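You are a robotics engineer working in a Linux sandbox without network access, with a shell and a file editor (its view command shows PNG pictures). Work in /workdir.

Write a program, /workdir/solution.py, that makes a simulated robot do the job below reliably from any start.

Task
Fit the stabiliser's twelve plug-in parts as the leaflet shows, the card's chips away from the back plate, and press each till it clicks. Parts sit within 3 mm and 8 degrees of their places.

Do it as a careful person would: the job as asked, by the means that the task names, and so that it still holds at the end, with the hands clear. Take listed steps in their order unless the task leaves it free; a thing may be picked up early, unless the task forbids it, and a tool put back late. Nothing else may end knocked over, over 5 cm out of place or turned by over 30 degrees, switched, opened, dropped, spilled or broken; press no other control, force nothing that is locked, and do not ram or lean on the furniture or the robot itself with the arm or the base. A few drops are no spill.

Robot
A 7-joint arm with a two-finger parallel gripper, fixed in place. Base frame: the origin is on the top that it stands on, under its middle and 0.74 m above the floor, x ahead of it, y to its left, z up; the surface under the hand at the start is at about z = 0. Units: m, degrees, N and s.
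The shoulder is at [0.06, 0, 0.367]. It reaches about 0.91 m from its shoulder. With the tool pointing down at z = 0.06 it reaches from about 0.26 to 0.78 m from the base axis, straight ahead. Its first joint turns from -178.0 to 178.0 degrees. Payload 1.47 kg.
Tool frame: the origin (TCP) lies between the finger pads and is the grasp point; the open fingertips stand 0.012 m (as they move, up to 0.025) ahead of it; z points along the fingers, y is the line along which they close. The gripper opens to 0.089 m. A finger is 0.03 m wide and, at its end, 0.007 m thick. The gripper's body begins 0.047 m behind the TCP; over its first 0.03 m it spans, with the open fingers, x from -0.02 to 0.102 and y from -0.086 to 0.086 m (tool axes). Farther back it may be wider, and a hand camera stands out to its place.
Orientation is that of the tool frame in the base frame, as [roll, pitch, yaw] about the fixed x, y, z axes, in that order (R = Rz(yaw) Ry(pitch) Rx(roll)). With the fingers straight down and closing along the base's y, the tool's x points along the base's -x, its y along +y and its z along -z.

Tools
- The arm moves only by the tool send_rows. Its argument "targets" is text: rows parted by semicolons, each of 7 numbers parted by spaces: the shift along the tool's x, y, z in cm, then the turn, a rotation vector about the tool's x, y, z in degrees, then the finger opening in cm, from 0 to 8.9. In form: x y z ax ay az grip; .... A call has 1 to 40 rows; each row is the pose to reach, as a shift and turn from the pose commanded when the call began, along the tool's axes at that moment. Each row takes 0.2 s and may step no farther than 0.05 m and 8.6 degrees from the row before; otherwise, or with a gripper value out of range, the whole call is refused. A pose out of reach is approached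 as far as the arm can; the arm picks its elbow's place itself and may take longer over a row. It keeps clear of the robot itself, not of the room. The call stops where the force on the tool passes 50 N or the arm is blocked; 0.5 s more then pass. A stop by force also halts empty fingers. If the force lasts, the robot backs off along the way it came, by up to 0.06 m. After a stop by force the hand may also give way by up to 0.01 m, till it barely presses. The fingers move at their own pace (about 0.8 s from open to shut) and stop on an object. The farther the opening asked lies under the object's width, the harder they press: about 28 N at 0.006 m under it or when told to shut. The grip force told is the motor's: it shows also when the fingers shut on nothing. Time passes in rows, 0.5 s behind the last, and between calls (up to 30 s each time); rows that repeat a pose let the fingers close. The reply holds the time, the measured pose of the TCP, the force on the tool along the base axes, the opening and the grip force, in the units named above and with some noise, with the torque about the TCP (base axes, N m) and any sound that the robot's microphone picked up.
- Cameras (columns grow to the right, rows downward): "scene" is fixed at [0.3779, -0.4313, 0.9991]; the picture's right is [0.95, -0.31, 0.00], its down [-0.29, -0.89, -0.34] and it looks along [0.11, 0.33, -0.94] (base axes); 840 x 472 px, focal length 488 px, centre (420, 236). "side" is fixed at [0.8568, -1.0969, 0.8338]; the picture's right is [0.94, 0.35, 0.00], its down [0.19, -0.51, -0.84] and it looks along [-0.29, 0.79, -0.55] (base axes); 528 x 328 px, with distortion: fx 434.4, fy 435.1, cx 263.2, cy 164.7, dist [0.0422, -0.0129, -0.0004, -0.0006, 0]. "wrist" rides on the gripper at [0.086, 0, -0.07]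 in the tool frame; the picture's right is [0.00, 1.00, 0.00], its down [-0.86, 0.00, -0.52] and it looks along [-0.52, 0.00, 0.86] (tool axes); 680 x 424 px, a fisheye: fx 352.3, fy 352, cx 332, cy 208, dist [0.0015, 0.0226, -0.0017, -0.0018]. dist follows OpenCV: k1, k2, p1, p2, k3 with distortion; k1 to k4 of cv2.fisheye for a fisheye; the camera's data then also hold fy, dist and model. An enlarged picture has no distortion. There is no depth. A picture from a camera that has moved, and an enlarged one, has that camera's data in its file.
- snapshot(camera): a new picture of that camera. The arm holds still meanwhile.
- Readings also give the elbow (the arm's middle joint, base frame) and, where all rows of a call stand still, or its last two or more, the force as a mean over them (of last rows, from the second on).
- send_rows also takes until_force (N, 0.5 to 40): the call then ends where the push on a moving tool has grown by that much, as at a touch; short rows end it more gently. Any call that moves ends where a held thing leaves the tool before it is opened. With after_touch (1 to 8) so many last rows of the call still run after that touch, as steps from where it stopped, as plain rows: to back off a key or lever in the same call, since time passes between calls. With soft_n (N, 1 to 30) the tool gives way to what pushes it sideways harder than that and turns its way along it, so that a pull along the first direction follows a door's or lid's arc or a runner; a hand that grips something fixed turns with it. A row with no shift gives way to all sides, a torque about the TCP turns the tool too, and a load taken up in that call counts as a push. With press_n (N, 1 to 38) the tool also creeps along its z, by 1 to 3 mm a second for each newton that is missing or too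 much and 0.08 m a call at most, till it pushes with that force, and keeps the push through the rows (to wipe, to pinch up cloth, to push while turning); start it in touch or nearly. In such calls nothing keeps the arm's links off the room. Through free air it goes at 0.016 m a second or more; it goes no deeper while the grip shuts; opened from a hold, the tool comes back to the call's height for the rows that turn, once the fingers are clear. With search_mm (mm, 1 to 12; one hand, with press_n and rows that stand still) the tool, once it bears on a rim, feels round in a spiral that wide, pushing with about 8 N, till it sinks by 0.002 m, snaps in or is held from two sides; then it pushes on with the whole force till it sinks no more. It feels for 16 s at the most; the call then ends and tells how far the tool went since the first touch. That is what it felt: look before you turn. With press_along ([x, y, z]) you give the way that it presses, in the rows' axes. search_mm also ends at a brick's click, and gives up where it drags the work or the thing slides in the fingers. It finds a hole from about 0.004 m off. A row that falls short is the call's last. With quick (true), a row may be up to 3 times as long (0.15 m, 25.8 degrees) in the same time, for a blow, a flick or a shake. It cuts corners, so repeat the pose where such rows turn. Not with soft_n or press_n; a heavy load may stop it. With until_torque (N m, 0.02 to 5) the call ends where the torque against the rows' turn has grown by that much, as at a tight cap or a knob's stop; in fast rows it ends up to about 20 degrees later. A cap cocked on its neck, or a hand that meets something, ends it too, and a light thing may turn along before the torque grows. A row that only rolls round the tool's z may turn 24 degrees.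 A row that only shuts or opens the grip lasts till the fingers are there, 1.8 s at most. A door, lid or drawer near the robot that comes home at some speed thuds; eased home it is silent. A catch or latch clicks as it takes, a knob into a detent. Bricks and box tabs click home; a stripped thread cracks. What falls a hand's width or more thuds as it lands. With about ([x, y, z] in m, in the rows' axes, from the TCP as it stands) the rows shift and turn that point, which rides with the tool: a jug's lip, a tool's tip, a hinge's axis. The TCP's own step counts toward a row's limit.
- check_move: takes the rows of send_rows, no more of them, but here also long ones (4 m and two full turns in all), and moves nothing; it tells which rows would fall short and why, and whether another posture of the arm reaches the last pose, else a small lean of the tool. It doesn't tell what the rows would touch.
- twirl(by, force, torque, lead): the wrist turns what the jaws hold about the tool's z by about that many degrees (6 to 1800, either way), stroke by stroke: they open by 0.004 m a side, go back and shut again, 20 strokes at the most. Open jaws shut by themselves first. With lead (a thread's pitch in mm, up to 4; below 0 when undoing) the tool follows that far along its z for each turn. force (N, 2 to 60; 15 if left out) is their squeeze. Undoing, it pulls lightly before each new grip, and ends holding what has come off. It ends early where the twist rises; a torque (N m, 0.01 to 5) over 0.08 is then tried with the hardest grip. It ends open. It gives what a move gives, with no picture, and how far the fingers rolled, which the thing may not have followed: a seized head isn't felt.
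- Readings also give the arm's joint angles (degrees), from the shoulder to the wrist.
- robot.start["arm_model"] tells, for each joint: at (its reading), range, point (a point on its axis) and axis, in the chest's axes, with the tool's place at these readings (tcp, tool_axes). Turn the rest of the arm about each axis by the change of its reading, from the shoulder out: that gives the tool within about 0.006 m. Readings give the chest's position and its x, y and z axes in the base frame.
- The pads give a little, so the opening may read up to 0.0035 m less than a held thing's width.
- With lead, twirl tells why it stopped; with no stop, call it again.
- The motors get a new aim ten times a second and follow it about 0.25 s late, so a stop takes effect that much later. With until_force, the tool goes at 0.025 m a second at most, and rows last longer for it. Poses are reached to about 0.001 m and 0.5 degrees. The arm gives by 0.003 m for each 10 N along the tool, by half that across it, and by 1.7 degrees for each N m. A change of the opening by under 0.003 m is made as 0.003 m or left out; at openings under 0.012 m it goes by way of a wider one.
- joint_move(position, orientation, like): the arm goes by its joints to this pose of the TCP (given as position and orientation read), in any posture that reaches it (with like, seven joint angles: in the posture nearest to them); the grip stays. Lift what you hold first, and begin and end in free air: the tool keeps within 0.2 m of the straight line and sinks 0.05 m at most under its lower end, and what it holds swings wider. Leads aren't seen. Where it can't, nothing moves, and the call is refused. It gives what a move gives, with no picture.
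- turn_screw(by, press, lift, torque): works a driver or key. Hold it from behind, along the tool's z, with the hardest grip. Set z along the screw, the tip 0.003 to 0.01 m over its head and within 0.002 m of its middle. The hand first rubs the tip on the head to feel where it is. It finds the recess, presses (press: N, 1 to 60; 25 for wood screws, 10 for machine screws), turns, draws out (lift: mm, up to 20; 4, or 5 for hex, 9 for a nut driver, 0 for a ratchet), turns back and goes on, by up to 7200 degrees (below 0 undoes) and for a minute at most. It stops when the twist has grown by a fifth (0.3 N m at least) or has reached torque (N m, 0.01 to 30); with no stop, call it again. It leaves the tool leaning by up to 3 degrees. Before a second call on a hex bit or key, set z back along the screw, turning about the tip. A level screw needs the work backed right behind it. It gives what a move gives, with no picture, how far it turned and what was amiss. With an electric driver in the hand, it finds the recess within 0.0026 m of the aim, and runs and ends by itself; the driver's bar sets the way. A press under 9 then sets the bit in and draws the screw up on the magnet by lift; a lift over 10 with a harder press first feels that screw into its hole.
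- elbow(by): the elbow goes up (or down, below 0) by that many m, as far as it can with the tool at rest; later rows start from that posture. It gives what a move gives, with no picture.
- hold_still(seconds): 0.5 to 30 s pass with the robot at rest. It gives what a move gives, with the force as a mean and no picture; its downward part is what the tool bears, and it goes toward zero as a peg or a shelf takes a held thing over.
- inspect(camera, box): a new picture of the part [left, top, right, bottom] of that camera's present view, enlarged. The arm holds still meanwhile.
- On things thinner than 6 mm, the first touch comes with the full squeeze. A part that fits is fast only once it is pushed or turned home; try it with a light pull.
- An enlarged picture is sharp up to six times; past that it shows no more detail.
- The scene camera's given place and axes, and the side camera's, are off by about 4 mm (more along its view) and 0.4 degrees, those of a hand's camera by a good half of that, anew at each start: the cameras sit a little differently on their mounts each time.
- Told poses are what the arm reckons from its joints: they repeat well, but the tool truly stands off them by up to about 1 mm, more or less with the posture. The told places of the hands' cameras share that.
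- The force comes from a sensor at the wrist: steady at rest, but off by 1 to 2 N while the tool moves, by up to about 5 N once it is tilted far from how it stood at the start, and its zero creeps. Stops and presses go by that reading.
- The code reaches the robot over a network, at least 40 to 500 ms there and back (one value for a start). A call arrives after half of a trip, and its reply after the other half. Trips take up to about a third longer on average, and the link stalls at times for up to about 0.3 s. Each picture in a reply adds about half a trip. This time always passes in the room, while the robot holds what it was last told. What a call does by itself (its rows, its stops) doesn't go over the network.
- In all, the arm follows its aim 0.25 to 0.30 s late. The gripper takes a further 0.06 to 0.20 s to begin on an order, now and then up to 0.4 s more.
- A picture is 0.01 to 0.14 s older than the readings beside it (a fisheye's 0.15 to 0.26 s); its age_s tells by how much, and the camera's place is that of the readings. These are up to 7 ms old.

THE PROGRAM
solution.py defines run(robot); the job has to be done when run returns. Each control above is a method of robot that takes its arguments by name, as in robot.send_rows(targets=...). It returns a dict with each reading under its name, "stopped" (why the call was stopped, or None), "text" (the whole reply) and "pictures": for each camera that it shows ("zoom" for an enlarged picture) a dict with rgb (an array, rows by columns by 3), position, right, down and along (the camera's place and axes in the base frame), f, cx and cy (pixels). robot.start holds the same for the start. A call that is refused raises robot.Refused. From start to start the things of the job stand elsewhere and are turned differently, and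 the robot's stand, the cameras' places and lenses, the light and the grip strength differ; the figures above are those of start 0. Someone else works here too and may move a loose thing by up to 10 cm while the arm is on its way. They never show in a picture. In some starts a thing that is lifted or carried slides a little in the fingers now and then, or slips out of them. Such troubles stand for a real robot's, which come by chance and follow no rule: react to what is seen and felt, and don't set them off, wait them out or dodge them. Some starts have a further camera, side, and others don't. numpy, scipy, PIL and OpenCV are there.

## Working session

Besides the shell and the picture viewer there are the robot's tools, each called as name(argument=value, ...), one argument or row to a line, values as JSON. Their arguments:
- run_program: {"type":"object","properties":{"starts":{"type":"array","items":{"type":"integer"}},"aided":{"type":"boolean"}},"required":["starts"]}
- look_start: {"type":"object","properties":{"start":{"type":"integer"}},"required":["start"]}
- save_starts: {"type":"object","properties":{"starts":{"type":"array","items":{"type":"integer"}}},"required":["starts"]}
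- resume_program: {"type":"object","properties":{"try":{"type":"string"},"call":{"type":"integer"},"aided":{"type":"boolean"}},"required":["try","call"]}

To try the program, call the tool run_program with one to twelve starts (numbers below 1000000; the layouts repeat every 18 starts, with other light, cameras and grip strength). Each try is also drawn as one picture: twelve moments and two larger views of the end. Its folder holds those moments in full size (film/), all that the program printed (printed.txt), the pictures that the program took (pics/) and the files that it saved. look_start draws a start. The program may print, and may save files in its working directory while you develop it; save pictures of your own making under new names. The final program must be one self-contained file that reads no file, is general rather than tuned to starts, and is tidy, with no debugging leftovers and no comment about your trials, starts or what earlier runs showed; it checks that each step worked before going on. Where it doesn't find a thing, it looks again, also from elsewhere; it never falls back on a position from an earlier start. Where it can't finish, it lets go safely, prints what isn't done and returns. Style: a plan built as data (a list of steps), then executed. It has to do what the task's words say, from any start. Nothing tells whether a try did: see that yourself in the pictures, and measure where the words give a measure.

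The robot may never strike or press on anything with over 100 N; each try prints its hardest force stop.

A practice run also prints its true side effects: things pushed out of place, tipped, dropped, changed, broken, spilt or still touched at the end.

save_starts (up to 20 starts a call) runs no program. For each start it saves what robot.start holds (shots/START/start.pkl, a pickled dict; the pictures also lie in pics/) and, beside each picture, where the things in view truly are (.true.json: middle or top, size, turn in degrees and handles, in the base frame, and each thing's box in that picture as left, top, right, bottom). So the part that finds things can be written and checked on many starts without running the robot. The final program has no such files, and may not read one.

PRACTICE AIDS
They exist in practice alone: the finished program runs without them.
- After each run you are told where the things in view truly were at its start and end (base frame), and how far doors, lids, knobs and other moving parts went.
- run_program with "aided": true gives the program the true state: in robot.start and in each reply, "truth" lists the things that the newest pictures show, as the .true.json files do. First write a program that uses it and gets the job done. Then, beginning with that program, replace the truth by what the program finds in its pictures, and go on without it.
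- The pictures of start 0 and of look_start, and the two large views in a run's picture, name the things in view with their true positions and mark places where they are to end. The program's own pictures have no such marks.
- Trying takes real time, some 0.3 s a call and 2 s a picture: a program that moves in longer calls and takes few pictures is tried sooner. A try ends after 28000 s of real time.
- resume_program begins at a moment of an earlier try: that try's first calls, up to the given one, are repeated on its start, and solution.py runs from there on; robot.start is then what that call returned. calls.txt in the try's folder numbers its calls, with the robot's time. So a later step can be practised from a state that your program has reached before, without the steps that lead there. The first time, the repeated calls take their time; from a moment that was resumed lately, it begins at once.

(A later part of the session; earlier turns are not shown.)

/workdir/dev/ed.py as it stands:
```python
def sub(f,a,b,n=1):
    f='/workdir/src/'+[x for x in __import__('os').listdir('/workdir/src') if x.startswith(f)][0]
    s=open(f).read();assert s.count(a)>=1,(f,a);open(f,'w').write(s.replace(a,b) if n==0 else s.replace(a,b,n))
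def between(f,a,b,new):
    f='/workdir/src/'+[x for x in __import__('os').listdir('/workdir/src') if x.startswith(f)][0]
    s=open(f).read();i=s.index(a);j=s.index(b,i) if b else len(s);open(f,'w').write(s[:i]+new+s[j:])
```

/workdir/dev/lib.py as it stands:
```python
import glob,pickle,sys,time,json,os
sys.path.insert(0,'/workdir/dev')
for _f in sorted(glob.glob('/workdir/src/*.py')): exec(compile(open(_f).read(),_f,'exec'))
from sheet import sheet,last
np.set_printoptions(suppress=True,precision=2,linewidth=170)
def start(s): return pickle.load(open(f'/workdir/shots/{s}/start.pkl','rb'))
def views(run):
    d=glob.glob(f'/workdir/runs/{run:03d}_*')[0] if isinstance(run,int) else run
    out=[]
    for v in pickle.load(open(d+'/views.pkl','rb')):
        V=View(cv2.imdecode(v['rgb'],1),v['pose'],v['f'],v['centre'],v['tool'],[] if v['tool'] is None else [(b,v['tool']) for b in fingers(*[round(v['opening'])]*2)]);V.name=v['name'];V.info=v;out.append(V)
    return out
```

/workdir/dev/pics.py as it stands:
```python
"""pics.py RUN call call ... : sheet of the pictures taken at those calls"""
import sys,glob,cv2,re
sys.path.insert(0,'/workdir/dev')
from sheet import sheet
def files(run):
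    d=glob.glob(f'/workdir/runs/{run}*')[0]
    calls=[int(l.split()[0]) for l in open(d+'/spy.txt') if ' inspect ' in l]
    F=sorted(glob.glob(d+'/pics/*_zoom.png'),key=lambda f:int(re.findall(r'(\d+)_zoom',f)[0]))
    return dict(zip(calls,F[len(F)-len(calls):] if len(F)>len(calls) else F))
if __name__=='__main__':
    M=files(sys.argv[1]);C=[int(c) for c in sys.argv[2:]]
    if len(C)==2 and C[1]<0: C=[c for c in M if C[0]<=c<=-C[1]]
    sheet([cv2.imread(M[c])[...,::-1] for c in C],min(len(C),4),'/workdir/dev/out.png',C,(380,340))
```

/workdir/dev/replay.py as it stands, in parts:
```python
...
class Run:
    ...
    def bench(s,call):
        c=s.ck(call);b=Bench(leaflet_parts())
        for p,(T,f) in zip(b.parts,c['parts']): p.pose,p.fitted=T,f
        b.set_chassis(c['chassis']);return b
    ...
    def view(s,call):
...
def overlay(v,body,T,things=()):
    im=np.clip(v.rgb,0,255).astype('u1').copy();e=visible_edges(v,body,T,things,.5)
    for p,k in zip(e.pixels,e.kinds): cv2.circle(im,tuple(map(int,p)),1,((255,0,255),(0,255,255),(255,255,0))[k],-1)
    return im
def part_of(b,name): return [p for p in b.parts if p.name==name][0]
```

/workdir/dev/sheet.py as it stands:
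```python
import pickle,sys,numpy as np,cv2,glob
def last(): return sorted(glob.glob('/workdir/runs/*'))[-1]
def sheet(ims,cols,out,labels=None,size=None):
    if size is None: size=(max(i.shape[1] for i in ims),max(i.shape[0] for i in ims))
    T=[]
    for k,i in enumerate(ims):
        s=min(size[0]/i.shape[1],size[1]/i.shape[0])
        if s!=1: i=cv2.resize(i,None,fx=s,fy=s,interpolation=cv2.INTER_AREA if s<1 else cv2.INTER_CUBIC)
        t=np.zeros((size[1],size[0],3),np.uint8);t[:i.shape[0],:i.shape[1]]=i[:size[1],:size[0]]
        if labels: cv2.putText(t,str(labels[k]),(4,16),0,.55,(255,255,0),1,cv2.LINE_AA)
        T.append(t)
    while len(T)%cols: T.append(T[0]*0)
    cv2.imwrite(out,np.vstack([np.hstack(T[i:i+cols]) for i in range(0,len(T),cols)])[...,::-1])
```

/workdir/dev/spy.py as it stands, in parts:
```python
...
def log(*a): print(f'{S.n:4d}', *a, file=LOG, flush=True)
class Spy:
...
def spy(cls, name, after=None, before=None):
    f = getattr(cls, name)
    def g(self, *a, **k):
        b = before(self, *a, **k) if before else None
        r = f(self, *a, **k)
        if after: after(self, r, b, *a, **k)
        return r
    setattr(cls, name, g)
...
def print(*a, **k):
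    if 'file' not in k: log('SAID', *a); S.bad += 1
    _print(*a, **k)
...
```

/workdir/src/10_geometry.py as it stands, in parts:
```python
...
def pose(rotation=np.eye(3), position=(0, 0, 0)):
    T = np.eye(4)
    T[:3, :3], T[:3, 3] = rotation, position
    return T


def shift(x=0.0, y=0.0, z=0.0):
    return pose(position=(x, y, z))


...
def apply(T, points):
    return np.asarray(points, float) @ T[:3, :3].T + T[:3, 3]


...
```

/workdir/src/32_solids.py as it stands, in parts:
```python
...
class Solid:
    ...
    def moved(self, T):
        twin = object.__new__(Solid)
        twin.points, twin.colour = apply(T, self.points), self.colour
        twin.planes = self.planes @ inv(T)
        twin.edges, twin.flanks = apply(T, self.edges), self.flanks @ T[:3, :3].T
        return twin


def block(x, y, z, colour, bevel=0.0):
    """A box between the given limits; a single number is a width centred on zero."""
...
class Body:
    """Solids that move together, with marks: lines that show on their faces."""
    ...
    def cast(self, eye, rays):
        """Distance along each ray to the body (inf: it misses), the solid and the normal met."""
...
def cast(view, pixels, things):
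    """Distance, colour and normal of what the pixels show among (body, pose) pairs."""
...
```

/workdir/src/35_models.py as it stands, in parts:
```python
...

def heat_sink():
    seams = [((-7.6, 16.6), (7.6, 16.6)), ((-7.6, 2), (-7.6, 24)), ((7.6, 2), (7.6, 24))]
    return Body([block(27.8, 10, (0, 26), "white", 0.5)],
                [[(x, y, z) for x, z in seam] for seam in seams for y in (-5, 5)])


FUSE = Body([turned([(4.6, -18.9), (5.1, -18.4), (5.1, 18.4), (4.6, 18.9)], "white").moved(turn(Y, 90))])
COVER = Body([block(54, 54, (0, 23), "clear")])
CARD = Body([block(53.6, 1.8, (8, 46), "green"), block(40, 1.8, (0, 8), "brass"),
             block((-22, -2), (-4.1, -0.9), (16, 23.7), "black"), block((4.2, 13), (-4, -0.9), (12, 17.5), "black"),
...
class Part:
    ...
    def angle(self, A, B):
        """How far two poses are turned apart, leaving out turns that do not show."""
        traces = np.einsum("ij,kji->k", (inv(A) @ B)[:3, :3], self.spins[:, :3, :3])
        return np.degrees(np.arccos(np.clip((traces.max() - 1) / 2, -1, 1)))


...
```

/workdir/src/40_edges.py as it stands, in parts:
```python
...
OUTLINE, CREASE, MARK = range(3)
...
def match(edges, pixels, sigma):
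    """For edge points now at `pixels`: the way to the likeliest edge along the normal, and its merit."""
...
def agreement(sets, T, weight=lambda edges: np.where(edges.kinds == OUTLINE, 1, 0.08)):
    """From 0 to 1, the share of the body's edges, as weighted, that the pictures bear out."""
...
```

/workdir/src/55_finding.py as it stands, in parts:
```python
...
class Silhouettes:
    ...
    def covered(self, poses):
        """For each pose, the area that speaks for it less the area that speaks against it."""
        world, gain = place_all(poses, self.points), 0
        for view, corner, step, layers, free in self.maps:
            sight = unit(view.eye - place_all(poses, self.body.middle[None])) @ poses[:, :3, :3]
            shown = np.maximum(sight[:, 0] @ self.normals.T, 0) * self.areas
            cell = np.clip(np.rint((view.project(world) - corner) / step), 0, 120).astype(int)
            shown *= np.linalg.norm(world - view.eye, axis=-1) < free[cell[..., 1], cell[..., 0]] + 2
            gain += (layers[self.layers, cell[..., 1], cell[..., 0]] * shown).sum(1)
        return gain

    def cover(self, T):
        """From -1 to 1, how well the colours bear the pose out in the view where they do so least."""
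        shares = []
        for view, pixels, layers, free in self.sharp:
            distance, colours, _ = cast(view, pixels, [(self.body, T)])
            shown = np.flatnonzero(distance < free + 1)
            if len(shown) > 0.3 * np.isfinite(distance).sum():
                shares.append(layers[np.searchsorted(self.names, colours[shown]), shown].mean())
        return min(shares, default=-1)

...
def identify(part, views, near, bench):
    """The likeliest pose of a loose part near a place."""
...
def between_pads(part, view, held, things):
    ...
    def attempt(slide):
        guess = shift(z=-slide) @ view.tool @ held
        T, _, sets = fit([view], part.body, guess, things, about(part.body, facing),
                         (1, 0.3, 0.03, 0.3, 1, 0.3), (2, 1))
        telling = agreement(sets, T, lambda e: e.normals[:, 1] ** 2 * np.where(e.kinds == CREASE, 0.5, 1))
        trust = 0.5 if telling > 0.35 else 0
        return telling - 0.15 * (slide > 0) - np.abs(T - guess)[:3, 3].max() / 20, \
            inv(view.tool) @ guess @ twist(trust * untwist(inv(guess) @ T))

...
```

View /workdir/dev/out.png

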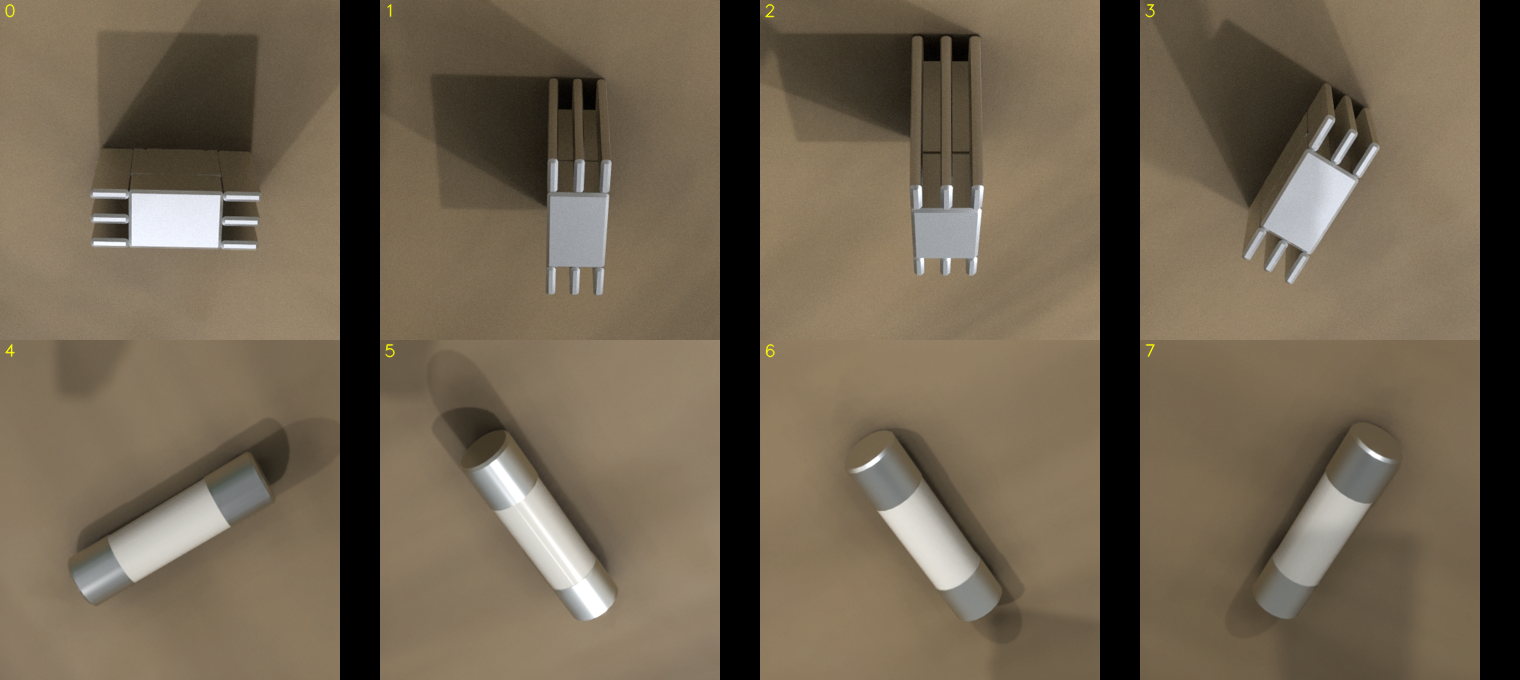

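```bash
cd /workdir/dev && cat ../src/31_colours.py; sed -n 1,57p ../src/55_finding.py; cat > v2.py <<'E'
from replay import *
import lib
_r=lib.refine;found=[]
def spyr(*a,**k):
    s=_r(*a,**k);found.append(s);return s
lib.refine=spyr
R=Run('028_start21');b=R.bench(570);p=part_of(b,'heat sink');prior=p.pose.copy();ims=[]
for calls in ([571],[571,575],[583,586]):
    V=[R.view(c) for c in calls];found.clear();p.pose=prior
    s=identify(p,V,p.place,b);print(calls,'chosen %.2f %.2f %.2f'%(s.outline,s.merit,s.cover),s.pose[2,:3].round(1))
    for f in found: print('   %.2f %.2f'%(f.outline,f.merit),f.pose[2,:3].round(1),apply(f.pose,p.body.middle)-p.place)
    ims+=[overlay(V[-1],p.body,s.pose)]
ims.append(overlay(V[-1],p.body,prior))
sheet(ims,4,'/workdir/dev/out.png',list(range(len(ims))),(380,340))
E
timeout 200 python3 -u v2.py
```

```text
# --------------------------------------------------------------------------- colours

HUES = {    # hue, its spread, and the weakest and strongest tint that count as the colour
    "blue": (183, 12, 0.35, 1.6), "orange": (1, 7, 0.56, 1.8), "red": (-27, 7, 0.45, 1.9),
    "yellow": (25, 5, 0.65, 1.9), "brass": (20, 7, 0.5, 1.8), "green": (105, 24, 0.33, 1.1),
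    "mat": (95, 28, 0.08, 0.22), "wood": (8, 9, 0.2, 0.62),
}
GREYS = {   # least and most warmth, least and most brightness
    "black": (-0.06, 0.1, 0, 85), "grey": (-0.09, 0.06, 80, 999), "white": (-0.06, 0.09, 80, 999),
    "clear": (-0.08, 0.14, 80, 999), "steel": (-0.07, 0.07, 0, 999), "robot": (-0.07, 0.07, 0, 999),
}
LOOK_ALIKES = {"orange": ["wood", "brass"], "brass": ["wood", "yellow", "orange"], "yellow": ["brass"],
               **dict.fromkeys(GREYS, list(GREYS))}
MAT_COLOUR = np.array([87, 100, 88])
WOOD_TINT = np.array([0.27, 0.04])


def tint(rgb):
    """Warmth and greenness, which stay the same in light and shade."""
    r, g, b = np.moveaxis(np.log(np.asarray(rgb, np.float32) + 4), -1, 0)
    return np.stack([(r - b) / 2 ** .5, (2 * g - r - b) / 6 ** .5], -1)


def likeness(tints, colour):
    """From 0 to 1, how much the tints look like the named colour."""
    if colour in GREYS:
        coolest, warmest = GREYS[colour][:2]
        off = np.square((tints - np.clip(tints, (coolest, -0.05), (warmest, 0.055))) / 0.02).sum(-1)
    else:
        hue, spread, weakest, strongest = HUES[colour]
        strength = np.linalg.norm(tints, axis=-1)
        nearest = np.clip(strength, weakest, strongest)
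        off = ((strength - nearest) / (0.2 * nearest + 0.01)) ** 2 + (wrap(heading(tints) - hue) / spread) ** 2
    return np.exp(-off / 2)


def tinged(rgb, colour):
    """From 0 to 1, how much the pixels look like that colour on a face that mirrors the wooden table."""
    shares = (0.5, 1.0) if colour == "black" else (0.35,) if colour in GREYS else (0.6,)
    like = np.max([likeness(tint(rgb) - share * WOOD_TINT, colour) for share in shares], 0)
    return like * np.clip((70 - rgb.mean(-1)) / 20, 0, 1) if colour == "black" else like

# --------------------------------------------------------------------------- finding a part

RESTS = np.array([np.eye(4), turn(X, 180), turn(X, 90), turn(X, -90), turn(Y, 90), turn(Y, -90)])


class Backdrop:
    """A grid of pixels, and what is known to show there."""

    def __init__(self, view, pixels, places, things, cell):
        found = cast(view, pixels.reshape(-1, 2), things)
        self.distance, self.known = (a.reshape(pixels.shape[:2]) for a in found[:2])
        self.open = view.shows(pixels) & (self.distance > np.linalg.norm(places - view.eye, axis=-1) - 30)
        self.rgb = sample(smoothed(view, np.reshape(places, (-1, 3)).mean(0), 0.6 * cell), pixels)

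    def evidence(self, colour):
        """From -1 to 1, how much each pixel speaks for an unknown thing of that colour."""
        darkest, brightest = GREYS[colour][2:] if colour in GREYS else (0, 999)
        light = self.rgb.mean(-1)
        most = np.clip(np.minimum(light - darkest, brightest - light) / 25 + 0.6, 0, 1)
        most[self.known == "mixed"] *= 0.4
        alike = np.isin(self.known, [colour, *LOOK_ALIKES.get(colour, [])])
        most[cv2.dilate(alike.astype(np.uint8), np.ones((3, 3))) > 0] = -0.05
        like = np.maximum(likeness(tint(self.rgb), colour), 0.55 * tinged(self.rgb, colour))
        return np.minimum(2 * like - 1, most) * self.open


def likely_places(part, backdrops, grid, taken, count=5):
    """Where a plan of the bench best shows a patch of the part's colour and size.

    taken: places, each with a radius, that do not come into question.
    """
    speaks = sum(b.evidence(part.colour) for b in backdrops) / np.maximum(sum(b.open for b in backdrops), 1)
    speaks = np.maximum(speaks, -0.1)
    cell = np.linalg.norm(grid[0, 1] - grid[0, 0])
    size = np.sqrt(part.body.area) / cell
    score = cv2.GaussianBlur(speaks, (0, 0), size / 4) - cv2.GaussianBlur(speaks, (0, 0), size)
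    for place, radius in taken:
        score[np.linalg.norm((grid - place)[..., :2], axis=-1) < radius] = 0
    places = []
    while len(places) < count and score.max() > 0.1:
        places.append(grid[np.unravel_index(score.argmax(), score.shape)])
        score[np.linalg.norm(grid - places[-1], axis=-1) < max(part.body.radius, 20)] = 0
    return places


class Silhouettes:
    """Scores poses of a body by how much of its colours they cover in some views of a place."""

    def __init__(self, body, views, near, things):
        self.body, self.maps, self.sharp = body, [], []
        cell = max(body.radius / 25, 0.7)
        self.points, self.normals, colours, self.areas = body.surface(3 * cell)
        self.names, self.layers = np.unique(colours, return_inverse=True)
        for view in views:
            step = cell * view.scale(near)
            corner = view.project(near) - 60 * step
[571] chosen 0.46 0.95 -0.20 [0.  0.1 1. ]
   0.47 0.89 [-0.  0.  1.] [ 4.29 -8.98 -0.1 ]
   0.46 0.86 [-0.  0. -1.] [ 4.28 -8.87  0.16]
   0.45 0.69 [-1. -0. -0.] [ 3.08 -9.64  0.81]
   0.44 0.69 [-1. -0.  0.] [ 3.1  -9.67  0.69]
   0.46 0.95 [0.  0.1 1. ] [-0.4   0.04 -0.18]
[571, 575] chosen 0.71 1.15 0.03 [-0.  0. -1.]
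   0.71 1.15 [-0.  0. -1.] [ 0.68 -2.26 -0.17]
   0.40 0.84 [0.  0.1 1. ] [-0.55 -0.12 -0.37]
   0.42 0.79 [-0.8 -0.3 -0.5] [-1.   -6.88  0.52]
   0.52 0.88 [ 0.8 -0.3  0.5] [-0.25 -7.65 -1.62]
   0.44 0.88 [ 0.6 -0.2 -0.8] [-2.15 -5.43  1.96]
   0.50 0.90 [0.  0.3 1. ] [ 2.37 -5.86 -0.72]
[583, 586] chosen 0.42 0.99 -0.50 [0.  0.1 1. ]
   0.40 0.80 [ 0. -0.  1.] [-3.11 -8.02 -1.43]
   0.42 1.01 [0.  0.1 1. ] [-0.64 -0.15 -0.73]
   0.43 0.73 [-0.8  0.6  0.1] [ 3.22 -8.54  3.96]
   0.38 0.74 [-0.8 -0.5 -0.2] [ 0.92 -8.66  0.57]
   0.36 0.74 [-0.1 -0.5  0.8] [ 1.24 -9.19  2.45]
```

View /workdir/dev/out.png

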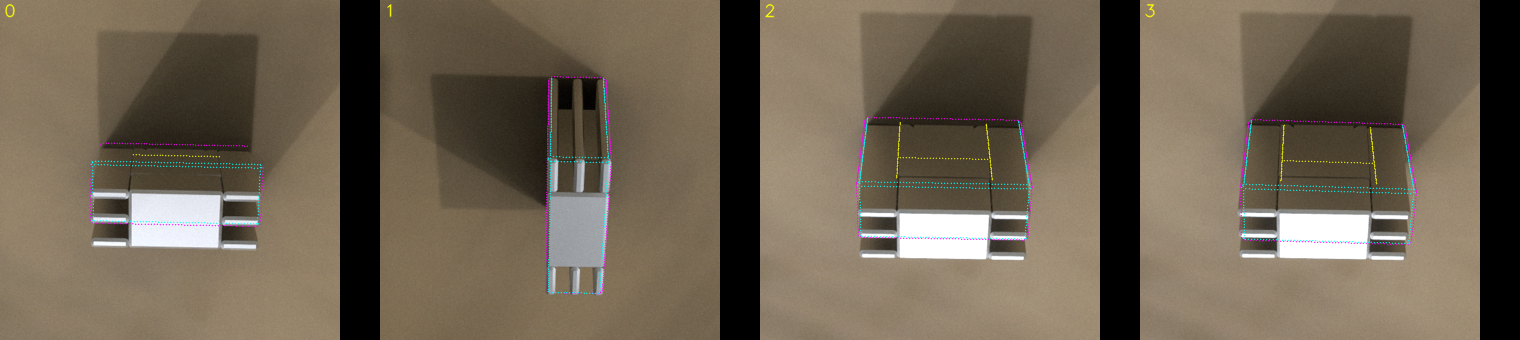

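```bash
cd /workdir/runs && for d in 02[3468]*; do [ -f $d/log.txt ] && awk '/HEAT SINK/{f=1} /PILOT|END/{f=0} f&&/study|glance/' $d/log.txt | cut -c1-125 | sed "s/^/${d:0:3}_${d:9} /; s/truth-est.*//; s/'//g" | awk '/glance/{printf " g%s",$4;next}{printf "\n%s",$0}'; done; echo; cat 02[3468]*/log.txt | grep study | python3 -c "
import sys,re
n=0
for l in sys.stdin:
    s=re.findall(r'([\d.]+)/([\d.]+)/([-\d.]+)',l);n+=1
    if len(s)>2 or float(s[-1][2])<0.05 or 'False' in l: print(l.strip().replace(chr(39),'')[:130])
print(n)"
```

```text
023_18  536  study True [0.76/1.37/0.96, 0.83/1.47/0.82] at [  85.2 -125.1   16.3] up [ 0 10  0]  g0.83
023_18  560  study True [0.96/1.57/0.99, 0.83/1.46/0.84] at [  39.8 -250.2    5. ] up [ 0 10  0]  g0.86
023_18  587  study True [0.54/1.15/0.09, 0.55/1.17/0.10] at [  39.9 -249.6   12.4] up [ 0  0 10]  g0.59
023_19  722  study True [0.97/1.55/1.00, 0.90/1.48/0.98] at [274.1  64.4  16. ] up [ 0 10  0]  g0.96
023_19  744  study True [0.97/1.58/1.00, 0.87/1.50/0.87] at [   0.  -250.2    5. ] up [  0 -10   0]  g0.93
023_19  777  study False [0.27/0.71/-0.20, 0.23/0.61/-0.23, 0.38/0.60/-0.20, 0.20/0.61/-0.31] at [ -92.7 -311.4   23.5] up [
023_19  795  study False [0.28/0.71/-0.20, 0.20/0.59/-0.23, 0.20/0.68/-0.30] at [ -92.7 -311.4   23.5] up [ 0  0 10] 
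023_19  831  study False [0.42/0.75/0.18, 0.65/0.57/0.40, 0.38/0.31/0.40, 0.75/0.91/0.25, 0.46/0.34/0.40, 0.28/0.52/-0.90
024_27  575  study True [0.95/1.55/0.98, 0.90/1.54/0.83] at [279.4  62.4  16.1] up [ 0 10  0]  g0.94
024_27  611  study True [0.38/0.72/-0.01, 0.29/0.63/-0.23, 0.50/0.72/-0.16, 0.60/0.83/-0.14] at [  -2.5 -290.5   11.6] up [-
024_27  625  study True [0.44/0.92/0.15, 0.64/1.21/-0.02] at [  -2.9 -290.4   12.4] up [ 0  0 10]  g0.62
024_33  628  study True [0.93/1.52/0.99, 0.83/1.46/0.95] at [ 101.7 -127.5   16. ] up [ 0 10  0]  g0.92
024_33  657  study True [0.36/0.90/0.24, 0.62/0.98/0.05] at [  -1.8 -250.7   13.8] up [-10   0   0]  g0.64
024_33  685  study True [0.48/0.89/0.20, 0.35/0.85/0.18, 0.60/1.17/-0.11] at [   1.5 -250.7   13.8] up [-10   0   0]  g0.80
024_33  713  study True [0.68/1.21/0.13, 0.65/1.15/0.07] at [ -89.5 -214.3   13.9] up [-10   0   0]  g0.85
024_33  740  study True [0.84/1.39/0.33, 0.70/1.21/-0.21] at [   1.4 -248.6   12.9] up [  0   0 -10]  g0.83
024_33  765  study True [0.76/0.89/0.82, 0.80/1.40/0.25] at [   0.2 -250.    13.8] up [-10   0   0]  g0.79
024_33  792  study True [0.86/1.44/0.43, 0.88/1.52/0.24] at [   0.6 -250.1   12.9] up [ 0  0 10]  g0.91
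026_22  549  study True [0.92/1.53/0.99, 0.85/1.46/0.92] at [  95.1 -126.7   16. ] up [ 0 10  0]  g0.94
026_22  577  study True [0.65/1.23/0.11, 0.58/1.15/-0.14] at [   0.4 -250.4   12.9] up [ 0  0 10]  g0.62
026_52  653  study True [0.90/1.52/0.99, 0.78/1.34/0.92] at [ 130.1 -129.1   16. ] up [ 0 10  0]  g0.91
026_52  678  study True [0.94/1.56/0.98, 0.89/1.49/0.94] at [ 129.1 -127.2   16. ] up [ 0 10  0]  g0.91
026_52  706  study True [0.71/1.34/0.31, 0.69/1.33/-0.05] at [   0.1 -250.2   12.8] up [ 0  0 10]  g0.77
028_20  474  study True [0.92/1.52/0.99, 0.85/1.47/0.96] at [ 193.7 -125.6   16. ] up [ 0 10  0]  g0.90
028_20  500  study True [0.63/1.24/0.09, 0.61/1.25/-0.23] at [ 119.7 -289.6   12.3] up [ 0  0 10]  g0.64
028_21  550  study True [0.96/1.56/0.98, 0.86/1.48/0.93] at [ 192.  -156.8   15.7] up [ 0 10  0]  g0.88
028_21  575  study True [0.46/0.95/-0.20, 0.67/1.09/0.05] at [  80.1 -293.1   11.5] up [-10   0   0] 
028_21  586  study False [0.63/1.07/0.23, 0.56/0.97/-0.30] at [  80.4 -292.9   11.5] up [-10   0   0] 
028_21  601  study True [0.87/1.48/0.40, 0.78/1.40/0.03] at [  80.8 -292.3   12.3] up [ 0  0 10]  g0.63
028_42  546  study True [0.91/1.51/0.97, 0.88/1.42/0.88] at [224.7 111.4  16. ] up [ 0 10  0]  g0.93
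028_42  571  study True [0.63/1.17/0.23, 0.67/1.24/-0.16] at [  -0.1 -290.    12.4] up [ 0  0 10]  g0.61
205  study True [0.64/0.83/0.38, 0.69/0.87/0.38, 0.73/0.91/0.36] at [  40.2 -249.9   18.7] up [ 0  0 10] truth-est [ 0.4  0.4 -0.1
272  study True [0.90/1.07/0.11, 0.77/0.94/-0.09] at [ 5.5  4.5 52.3] up [ 0  0 10] truth-est [ 0.6  0.1 -0.3]
620  study True [0.00/0.30/-0.13, 0.00/0.29/-0.13, 0.91/1.20/-0.13] at [ -4.5 -71.8  34.2] up [ 0  0 10] truth-est [0.6 1.  0.6]
777  study False [0.27/0.71/-0.20, 0.23/0.61/-0.23, 0.38/0.60/-0.20, 0.20/0.61/-0.31] at [ -92.7 -311.4   23.5] up [ 0  0 10] trut
795  study False [0.28/0.71/-0.20, 0.20/0.59/-0.23, 0.20/0.68/-0.30] at [ -92.7 -311.4   23.5] up [ 0  0 10] truth-est [ -2.5  -0.
831  study False [0.42/0.75/0.18, 0.65/0.57/0.40, 0.38/0.31/0.40, 0.75/0.91/0.25, 0.46/0.34/0.40, 0.28/0.52/-0.90, 0.45/0.53/0.22,
611  study True [0.38/0.72/-0.01, 0.29/0.63/-0.23, 0.50/0.72/-0.16, 0.60/0.83/-0.14] at [  -2.5 -290.5   11.6] up [-10   0   0] tr
625  study True [0.44/0.92/0.15, 0.64/1.21/-0.02] at [  -2.9 -290.4   12.4] up [ 0  0 10] truth-est [ 1.1 -1.1 -0. ]
114  study True [0.50/0.76/0.60, 0.91/0.78/0.67, 0.90/0.85/0.68] at [-88.1   4.6  46.6] up [ 2  0 10] truth-est [-0.2 -0.7 -0.7]
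685  study True [0.48/0.89/0.20, 0.35/0.85/0.18, 0.60/1.17/-0.11] at [   1.5 -250.7   13.8] up [-10   0   0] truth-est [-0.5  0.4 
740  study True [0.84/1.39/0.33, 0.70/1.21/-0.21] at [   1.4 -248.6   12.9] up [  0   0 -10] truth-est [-0.5  0.3 -0. ]
844  study True [0.92/1.11/0.58, 0.90/1.10/0.02] at [   0.7 -249.6   12.4] up [ 0  0 10] truth-est [-0.8 -0.7  0.5]
310  study True [0.74/1.04/0.40, 0.76/1.04/0.03] at [191.3  54.7  34.2] up [ 0  1 10] truth-est [-1.7 -1.3 -0.8]
352  study True [0.90/1.11/0.02, 0.58/0.84/-0.09, 0.59/0.86/-0.12] at [71.9  5.6 46.2] up [ 0  1 10] truth-est [-0.3 -1.2 -0.5]
577  study True [0.65/1.23/0.11, 0.58/1.15/-0.14] at [   0.4 -250.4   12.9] up [ 0  0 10] truth-est [-0.9 -0.2 -0. ]
463  study True [0.78/0.91/0.57, 0.67/0.81/0.47, 0.76/0.90/0.46] at [   0.7 -249.9   10.8] up [-10   0   0] truth-est [ 0. -0. -0.
706  study True [0.71/1.34/0.31, 0.69/1.33/-0.05] at [   0.1 -250.2   12.8] up [ 0  0 10] truth-est [-0.4  0.3 -0. ]
500  study True [0.63/1.24/0.09, 0.61/1.25/-0.23] at [ 119.7 -289.6   12.3] up [ 0  0 10] truth-est [ 0.6  0.1 -0. ]
277  study True [0.81/1.10/0.03, 0.80/1.10/-0.03] at [-71.2 -46.3  36.1] up [ 0  1 10] truth-est [ 0.7  0.1 -0.3]
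377  study True [0.84/1.12/0.02, 0.76/1.05/-0.12] at [190.3  54.5  34.3] up [ 0  0 10] truth-est [ 0.2  0.3 -0.1]
586  study False [0.63/1.07/0.23, 0.56/0.97/-0.30] at [  80.4 -292.9   11.5] up [-10   0   0] truth-est [1.2 0.7 0.8]
601  study True [0.87/1.48/0.40, 0.78/1.40/0.03] at [  80.8 -292.3   12.3] up [ 0  0 10] truth-est [ 0.8  0.1 -0. ]
183  study True [0.95/1.01/0.87, 0.74/0.86/0.67, 0.73/0.85/0.26] at [   0.4 -290.2    9.9] up [-10   0   0] truth-est [1.  0.3 0.5
301  study True [0.58/0.76/0.66, 0.57/0.69/0.58, 0.55/0.71/0.54, 0.52/0.68/0.50] at [   1.9 -289.4    4.5] up [ 0  0 10] truth-est
571  study True [0.63/1.17/0.23, 0.67/1.24/-0.16] at [  -0.1 -290.    12.4] up [ 0  0 10] truth-est [ 0.6  0.5 -0. ]
256
```

```bash
cd /workdir/dev && cat > v1.py <<'E'
from replay import *
R=Run('024_start33');C=[c for c in R.M if any(a<c<=b for a,b in((622,628),(650,657),(675,685),(706,713),(733,740),(758,765)))]
sheet([np.clip(R.view(c).rgb,0,255).astype('u1') for c in C],5,'/workdir/dev/out.png',C,(300,270))
E
python3 v1.py
```

```text
(no output)
```

View /workdir/dev/out.png

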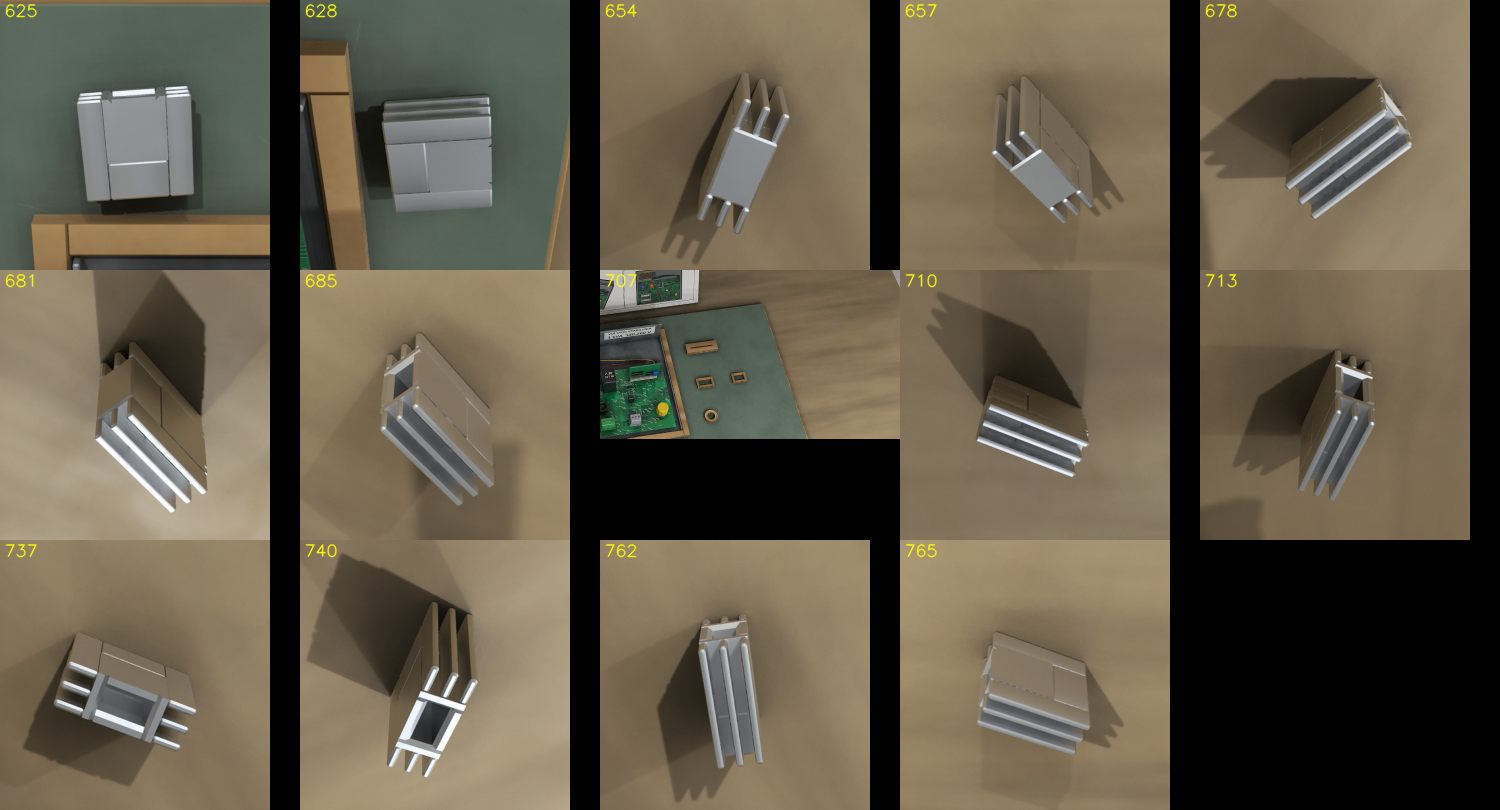

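```bash
cd /workdir/dev && cat > r1.py <<'E'
"""regression on logged close-ups of a part, without prior: r1.py NAME [standing]"""
from replay import *
import lib
name=sys.argv[1];only=len(sys.argv)>2
_r=lib.refine;found=[]
def spyr(*a,**k):
    s=_r(*a,**k);found.append(s);return s
lib.refine=spyr
ims=[];tags=[]
for d in sorted(glob.glob('/workdir/runs/02[3468]*')+glob.glob('/workdir/runs/0[3-9]*')):
    if not os.path.exists(d+'/spy.txt') or not glob.glob(d+'/ck*'): continue
    R=Run(os.path.basename(d));cur=None
    for l in open(d+'/log.txt'):
        m=re.match(r' *(\d+) ([A-Z ]+) real',l)
        if m: cur=m.group(2).lower();c0=int(m.group(1))
        if ' survey' in l: c0=int(l.split()[0])
        if cur and cur.endswith(name) and ' study ' in l and 'truth' in l:
            c1=int(l.split()[0]);g=[np.array(x.split(),float) for x in re.findall(r'\[([-\d. ]*)\]',l)]
            b=R.bench(c1);p=part_of(b,cur);p.pose=None;near=apply(b.chassis,g[0])+g[2]
            if only and not (g[0][1]<-200 and near[2]>9): continue
            C=[c for c in R.M if c0<c<=c1 and 'wrist' in R.lines[c]][:2];V=[R.view(c) for c in C];found.clear();t=time.time()
            s=identify(p,V,near+[1,-1,0],b);rivals=[f for f in found if p.angle(f.pose,s.pose)>45]
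            r=max(rivals,key=lambda f:f.merit) if rivals else None
            print(os.path.basename(d)[:3],os.path.basename(d)[9:],c1,'%.2f/%.2f/%.2f'%(s.outline,s.merit,s.cover),(s.pose[2,:3]*10).round().astype(int),'err',(apply(s.pose,p.body.middle)-near).round(1),
                  'rival %.2f %s %d'%(r.merit,(r.pose[2,:3]*10).round().astype(int),p.angle(r.pose,s.pose)) if r else '','%.0fs'%(time.time()-t),flush=True)
            ims.append(overlay(V[-1],p.body,s.pose));tags.append(c1)
sheet(ims[:24],6,'/workdir/dev/out.png',tags[:24],(250,230))
E
timeout 280 python3 -u r1.py "heat sink" 1 > r1_old.txt &
python3 - <<'E'
import time;time.sleep(3)
from ed import *
between('35','def heat_sink():','FUSE = ','''def heat_sink():
    fins = [block(6.4, 1.4, (0, 26), "white").moved(shift(x, y)) for x in (-10.7, 10.7) for y in (-4.3, 0, 4.3)]
    seams = [[(-7.5, y, 16.6), (7.5, y, 16.6)] for y in (-5, 5)] + [[(x, -3.6, 16.6), (x, 3.6, 16.6)] for x in (-7.5, 7.5)]
    seams += [[(x, y, 2), (x, y, 24)] for x in (-7.6, 7.6) for y in (-5, 5)]
    slot = [[(x, -4, 0), (x, 4, 0)] for x in (-5.9, 5.9)] + [[(-5, y, 0), (5, y, 0)] for y in (-3.6, 3.6)]
    return Body([block(15, 10, (0, 26), "white"), *fins], seams + slot)


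''')
sub('55','''            gain += (layers''','''            shown *= telling(self.names[self.layers], poses[:, 2, :3] @ self.normals.T)
            gain += (layers''')
sub('55','''            distance, colours, _ = cast(view, pixels, [(self.body, T)])''','''            distance, colours, normals = cast(view, pixels, [(self.body, T)])''')
sub('55','''                shares.append(layers[np.searchsorted(self.names, colours[shown]), shown].mean())''','''                shares.append(np.average(layers[np.searchsorted(self.names, colours[shown]), shown],
                                         weights=telling(colours[shown], normals[shown, 2])))''')
sub('55','''class Silhouettes:''','''def telling(colours, rise):
    """How much the colour of faces counts, by their normals' rise: the sides of bright metal mirror the table."""
    return np.where(colours == "white", np.clip(rise, 0.15, 1), 1)


class Silhouettes:''')
sub('55','''        telling = agreement(sets, T, lambda e: e.normals[:, 1] ** 2 * np.where(e.kinds == CREASE, 0.5, 1))
        trust = 0.5 if telling > 0.35 else 0
        return telling - ''','''        agreed = agreement(sets, T, lambda e: e.normals[:, 1] ** 2 * np.where(e.kinds == CREASE, 0.5, 1))
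        trust = 0.5 if agreed > 0.35 else 0
        return agreed - ''')
E
timeout 280 python3 -u r1.py "heat sink" 1 > r1_new.txt; wait; cat r1_old.txt; echo; cat r1_new.txt
```

```text
023 18 587 0.50/0.75/0.22 [ 0  3 10] err [-2.5  1.9  2.4] rival 0.73 [ 5  1 -8] 150 2s
023 19 777 0.55/0.76/-0.09 [-10   0   0] err [ 0.2  0.1 -0.4]  3s
023 19 795 0.55/0.75/-0.09 [-10   0   0] err [ 0.1  0.3 -0.6] rival 0.60 [ 9  1 -4] 159 3s
024 27 611 0.61/0.62/0.23 [ 2 -3 -9] err [-5.4  1.4  2.2] rival 0.65 [0 3 9] 168 3s
024 27 625 0.52/0.85/-0.02 [-10   0   0] err [-1.   1.3 -0.4] rival 0.88 [-10   1   0] 178 3s
024 33 657 0.58/0.95/0.06 [-10   0   0] err [ 0.3  0.6 -0.3] rival 0.91 [-10  -1  -1] 173 3s
024 33 685 0.34/0.85/0.17 [-10   0   0] err [-4.3 -5.4 -0.2] rival 0.89 [ 0 -3 -9] 89 4s
024 33 713 0.55/0.96/0.29 [-10   2   0] err [-0.6 -3.1 -0.1] rival 1.04 [  1  -2 -10] 82 3s
024 33 740 0.31/0.61/-0.18 [-10   0   0] err [-0.7 -0.2  0.6]  3s
024 33 765 0.78/1.39/0.26 [-10   0   0] err [0.3 0.5 0.3] rival 1.27 [-10   0   0] 179 3s
024 33 792 0.88/1.51/0.24 [ 0  0 10] err [0.5 0.2 0.3] rival 1.34 [  0   0 -10] 179 1s
026 22 577 0.40/0.73/-0.18 [-10   0   0] err [-0.1  1.6 -0.3] rival 0.79 [-1 -2 10] 94 3s
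026 52 706 0.57/0.75/0.30 [ 9 -3 -4] err [-4.  -0.1 -1.4] rival 0.81 [ 0  3 10] 114 3s
028 20 500 0.52/0.72/0.08 [ 1  2 10] err [-2.5 -3.  -0.3] rival 0.78 [ 9 -3 -3] 114 4s
028 21 575 0.67/1.09/0.06 [-10   0   0] err [-1.5 -0.9 -0.7] rival 0.89 [ 0 -3 -9] 91 3s
028 21 586 0.38/0.84/-0.16 [  0   0 -10] err [-5.3 -4.5 -1. ] rival 0.73 [-8 -5 -2] 82 3s
028 21 601 0.78/1.40/0.03 [ 0  0 10] err [-0.8 -0.1  0.2] rival 1.27 [  0   0 -10] 179 3s
028 42 571 0.62/0.84/-0.26 [10  1  0] err [-2.2 -0.1  0.1] rival 0.77 [-10   0   0] 179 3s

023 18 587 0.58/1.20/0.73 [ 0  0 10] err [ 0.5 -0.  -0.6] rival 0.98 [-10   0   0] 89 6s
023 19 777 0.58/1.15/0.58 [ 0  0 10] err [ 0.1 -0.5 -0.4] rival 0.95 [  0   0 -10] 179 4s
023 19 795 0.57/1.12/0.59 [ 0  0 10] err [-0.1 -0.3 -0.6] rival 0.93 [  0   0 -10] 179 5s
024 27 611 0.61/1.23/0.63 [ 0  0 10] err [-0.6  0.4 -0.3] rival 0.92 [-10   0   0] 90 6s
024 27 625 0.58/1.20/0.58 [ 0  0 10] err [-1.3  1.1  0. ] rival 0.92 [  0   0 -10] 177 5s
024 33 657 0.63/1.22/0.62 [ 0  0 10] err [ 0.4  0.3 -0.2] rival 0.99 [  0   0 -10] 179 5s
024 33 685 0.63/1.21/0.43 [-10   0   0] err [ 0.3 -0.6 -0.5] rival 1.13 [-10   0   0] 179 5s
024 33 713 0.70/1.26/0.63 [-10   0   0] err [-0.1 -0.3 -0.3] rival 1.18 [-10   0   0] 179 5s
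024 33 740 0.64/1.20/0.45 [  0   0 -10] err [ 0.7 -0.   0.7] rival 1.06 [ 0  0 10] 179 5s
024 33 765 0.82/1.42/0.57 [-10   0   0] err [ 0.4  0.6 -0.2] rival 1.27 [-10   0   0] 179 1s
024 33 792 0.83/1.48/0.69 [ 0  0 10] err [ 0.5  0.3 -0.3] rival 1.20 [  0   0 -10] 179 1s
026 22 577 0.59/1.18/0.57 [ 0  0 10] err [ 0.9  0.4 -1. ] rival 0.97 [  0   0 -10] 179 4s
026 52 706 0.68/1.31/0.63 [ 0  0 10] err [ 0.1 -0.5 -1. ] rival 1.00 [  0   0 -10] 179 3s
028 20 500 0.59/1.25/0.53 [ 0  0 10] err [-0.4 -0.3  0. ] rival 0.92 [  0   0 -10] 179 3s
028 21 575 0.69/1.29/0.72 [ 0  0 10] err [-1.  -0.6 -0.4] rival 1.11 [-10   0   0] 90 3s
028 21 586 0.63/1.30/0.49 [ 0  0 10] err [-0.9 -0.5 -0.6] rival 1.12 [  0   1 -10] 173 3s
028 21 601 0.74/1.38/0.61 [ 0  0 10] err [-0.7  0.  -0.4] rival 1.14 [  0   0 -10] 179 3s
028 42 571 0.62/1.20/0.53 [ 0  0 10] err [-0.7 -0.6 -0.1] rival 0.94 [  0   0 -10] 179 3s
```

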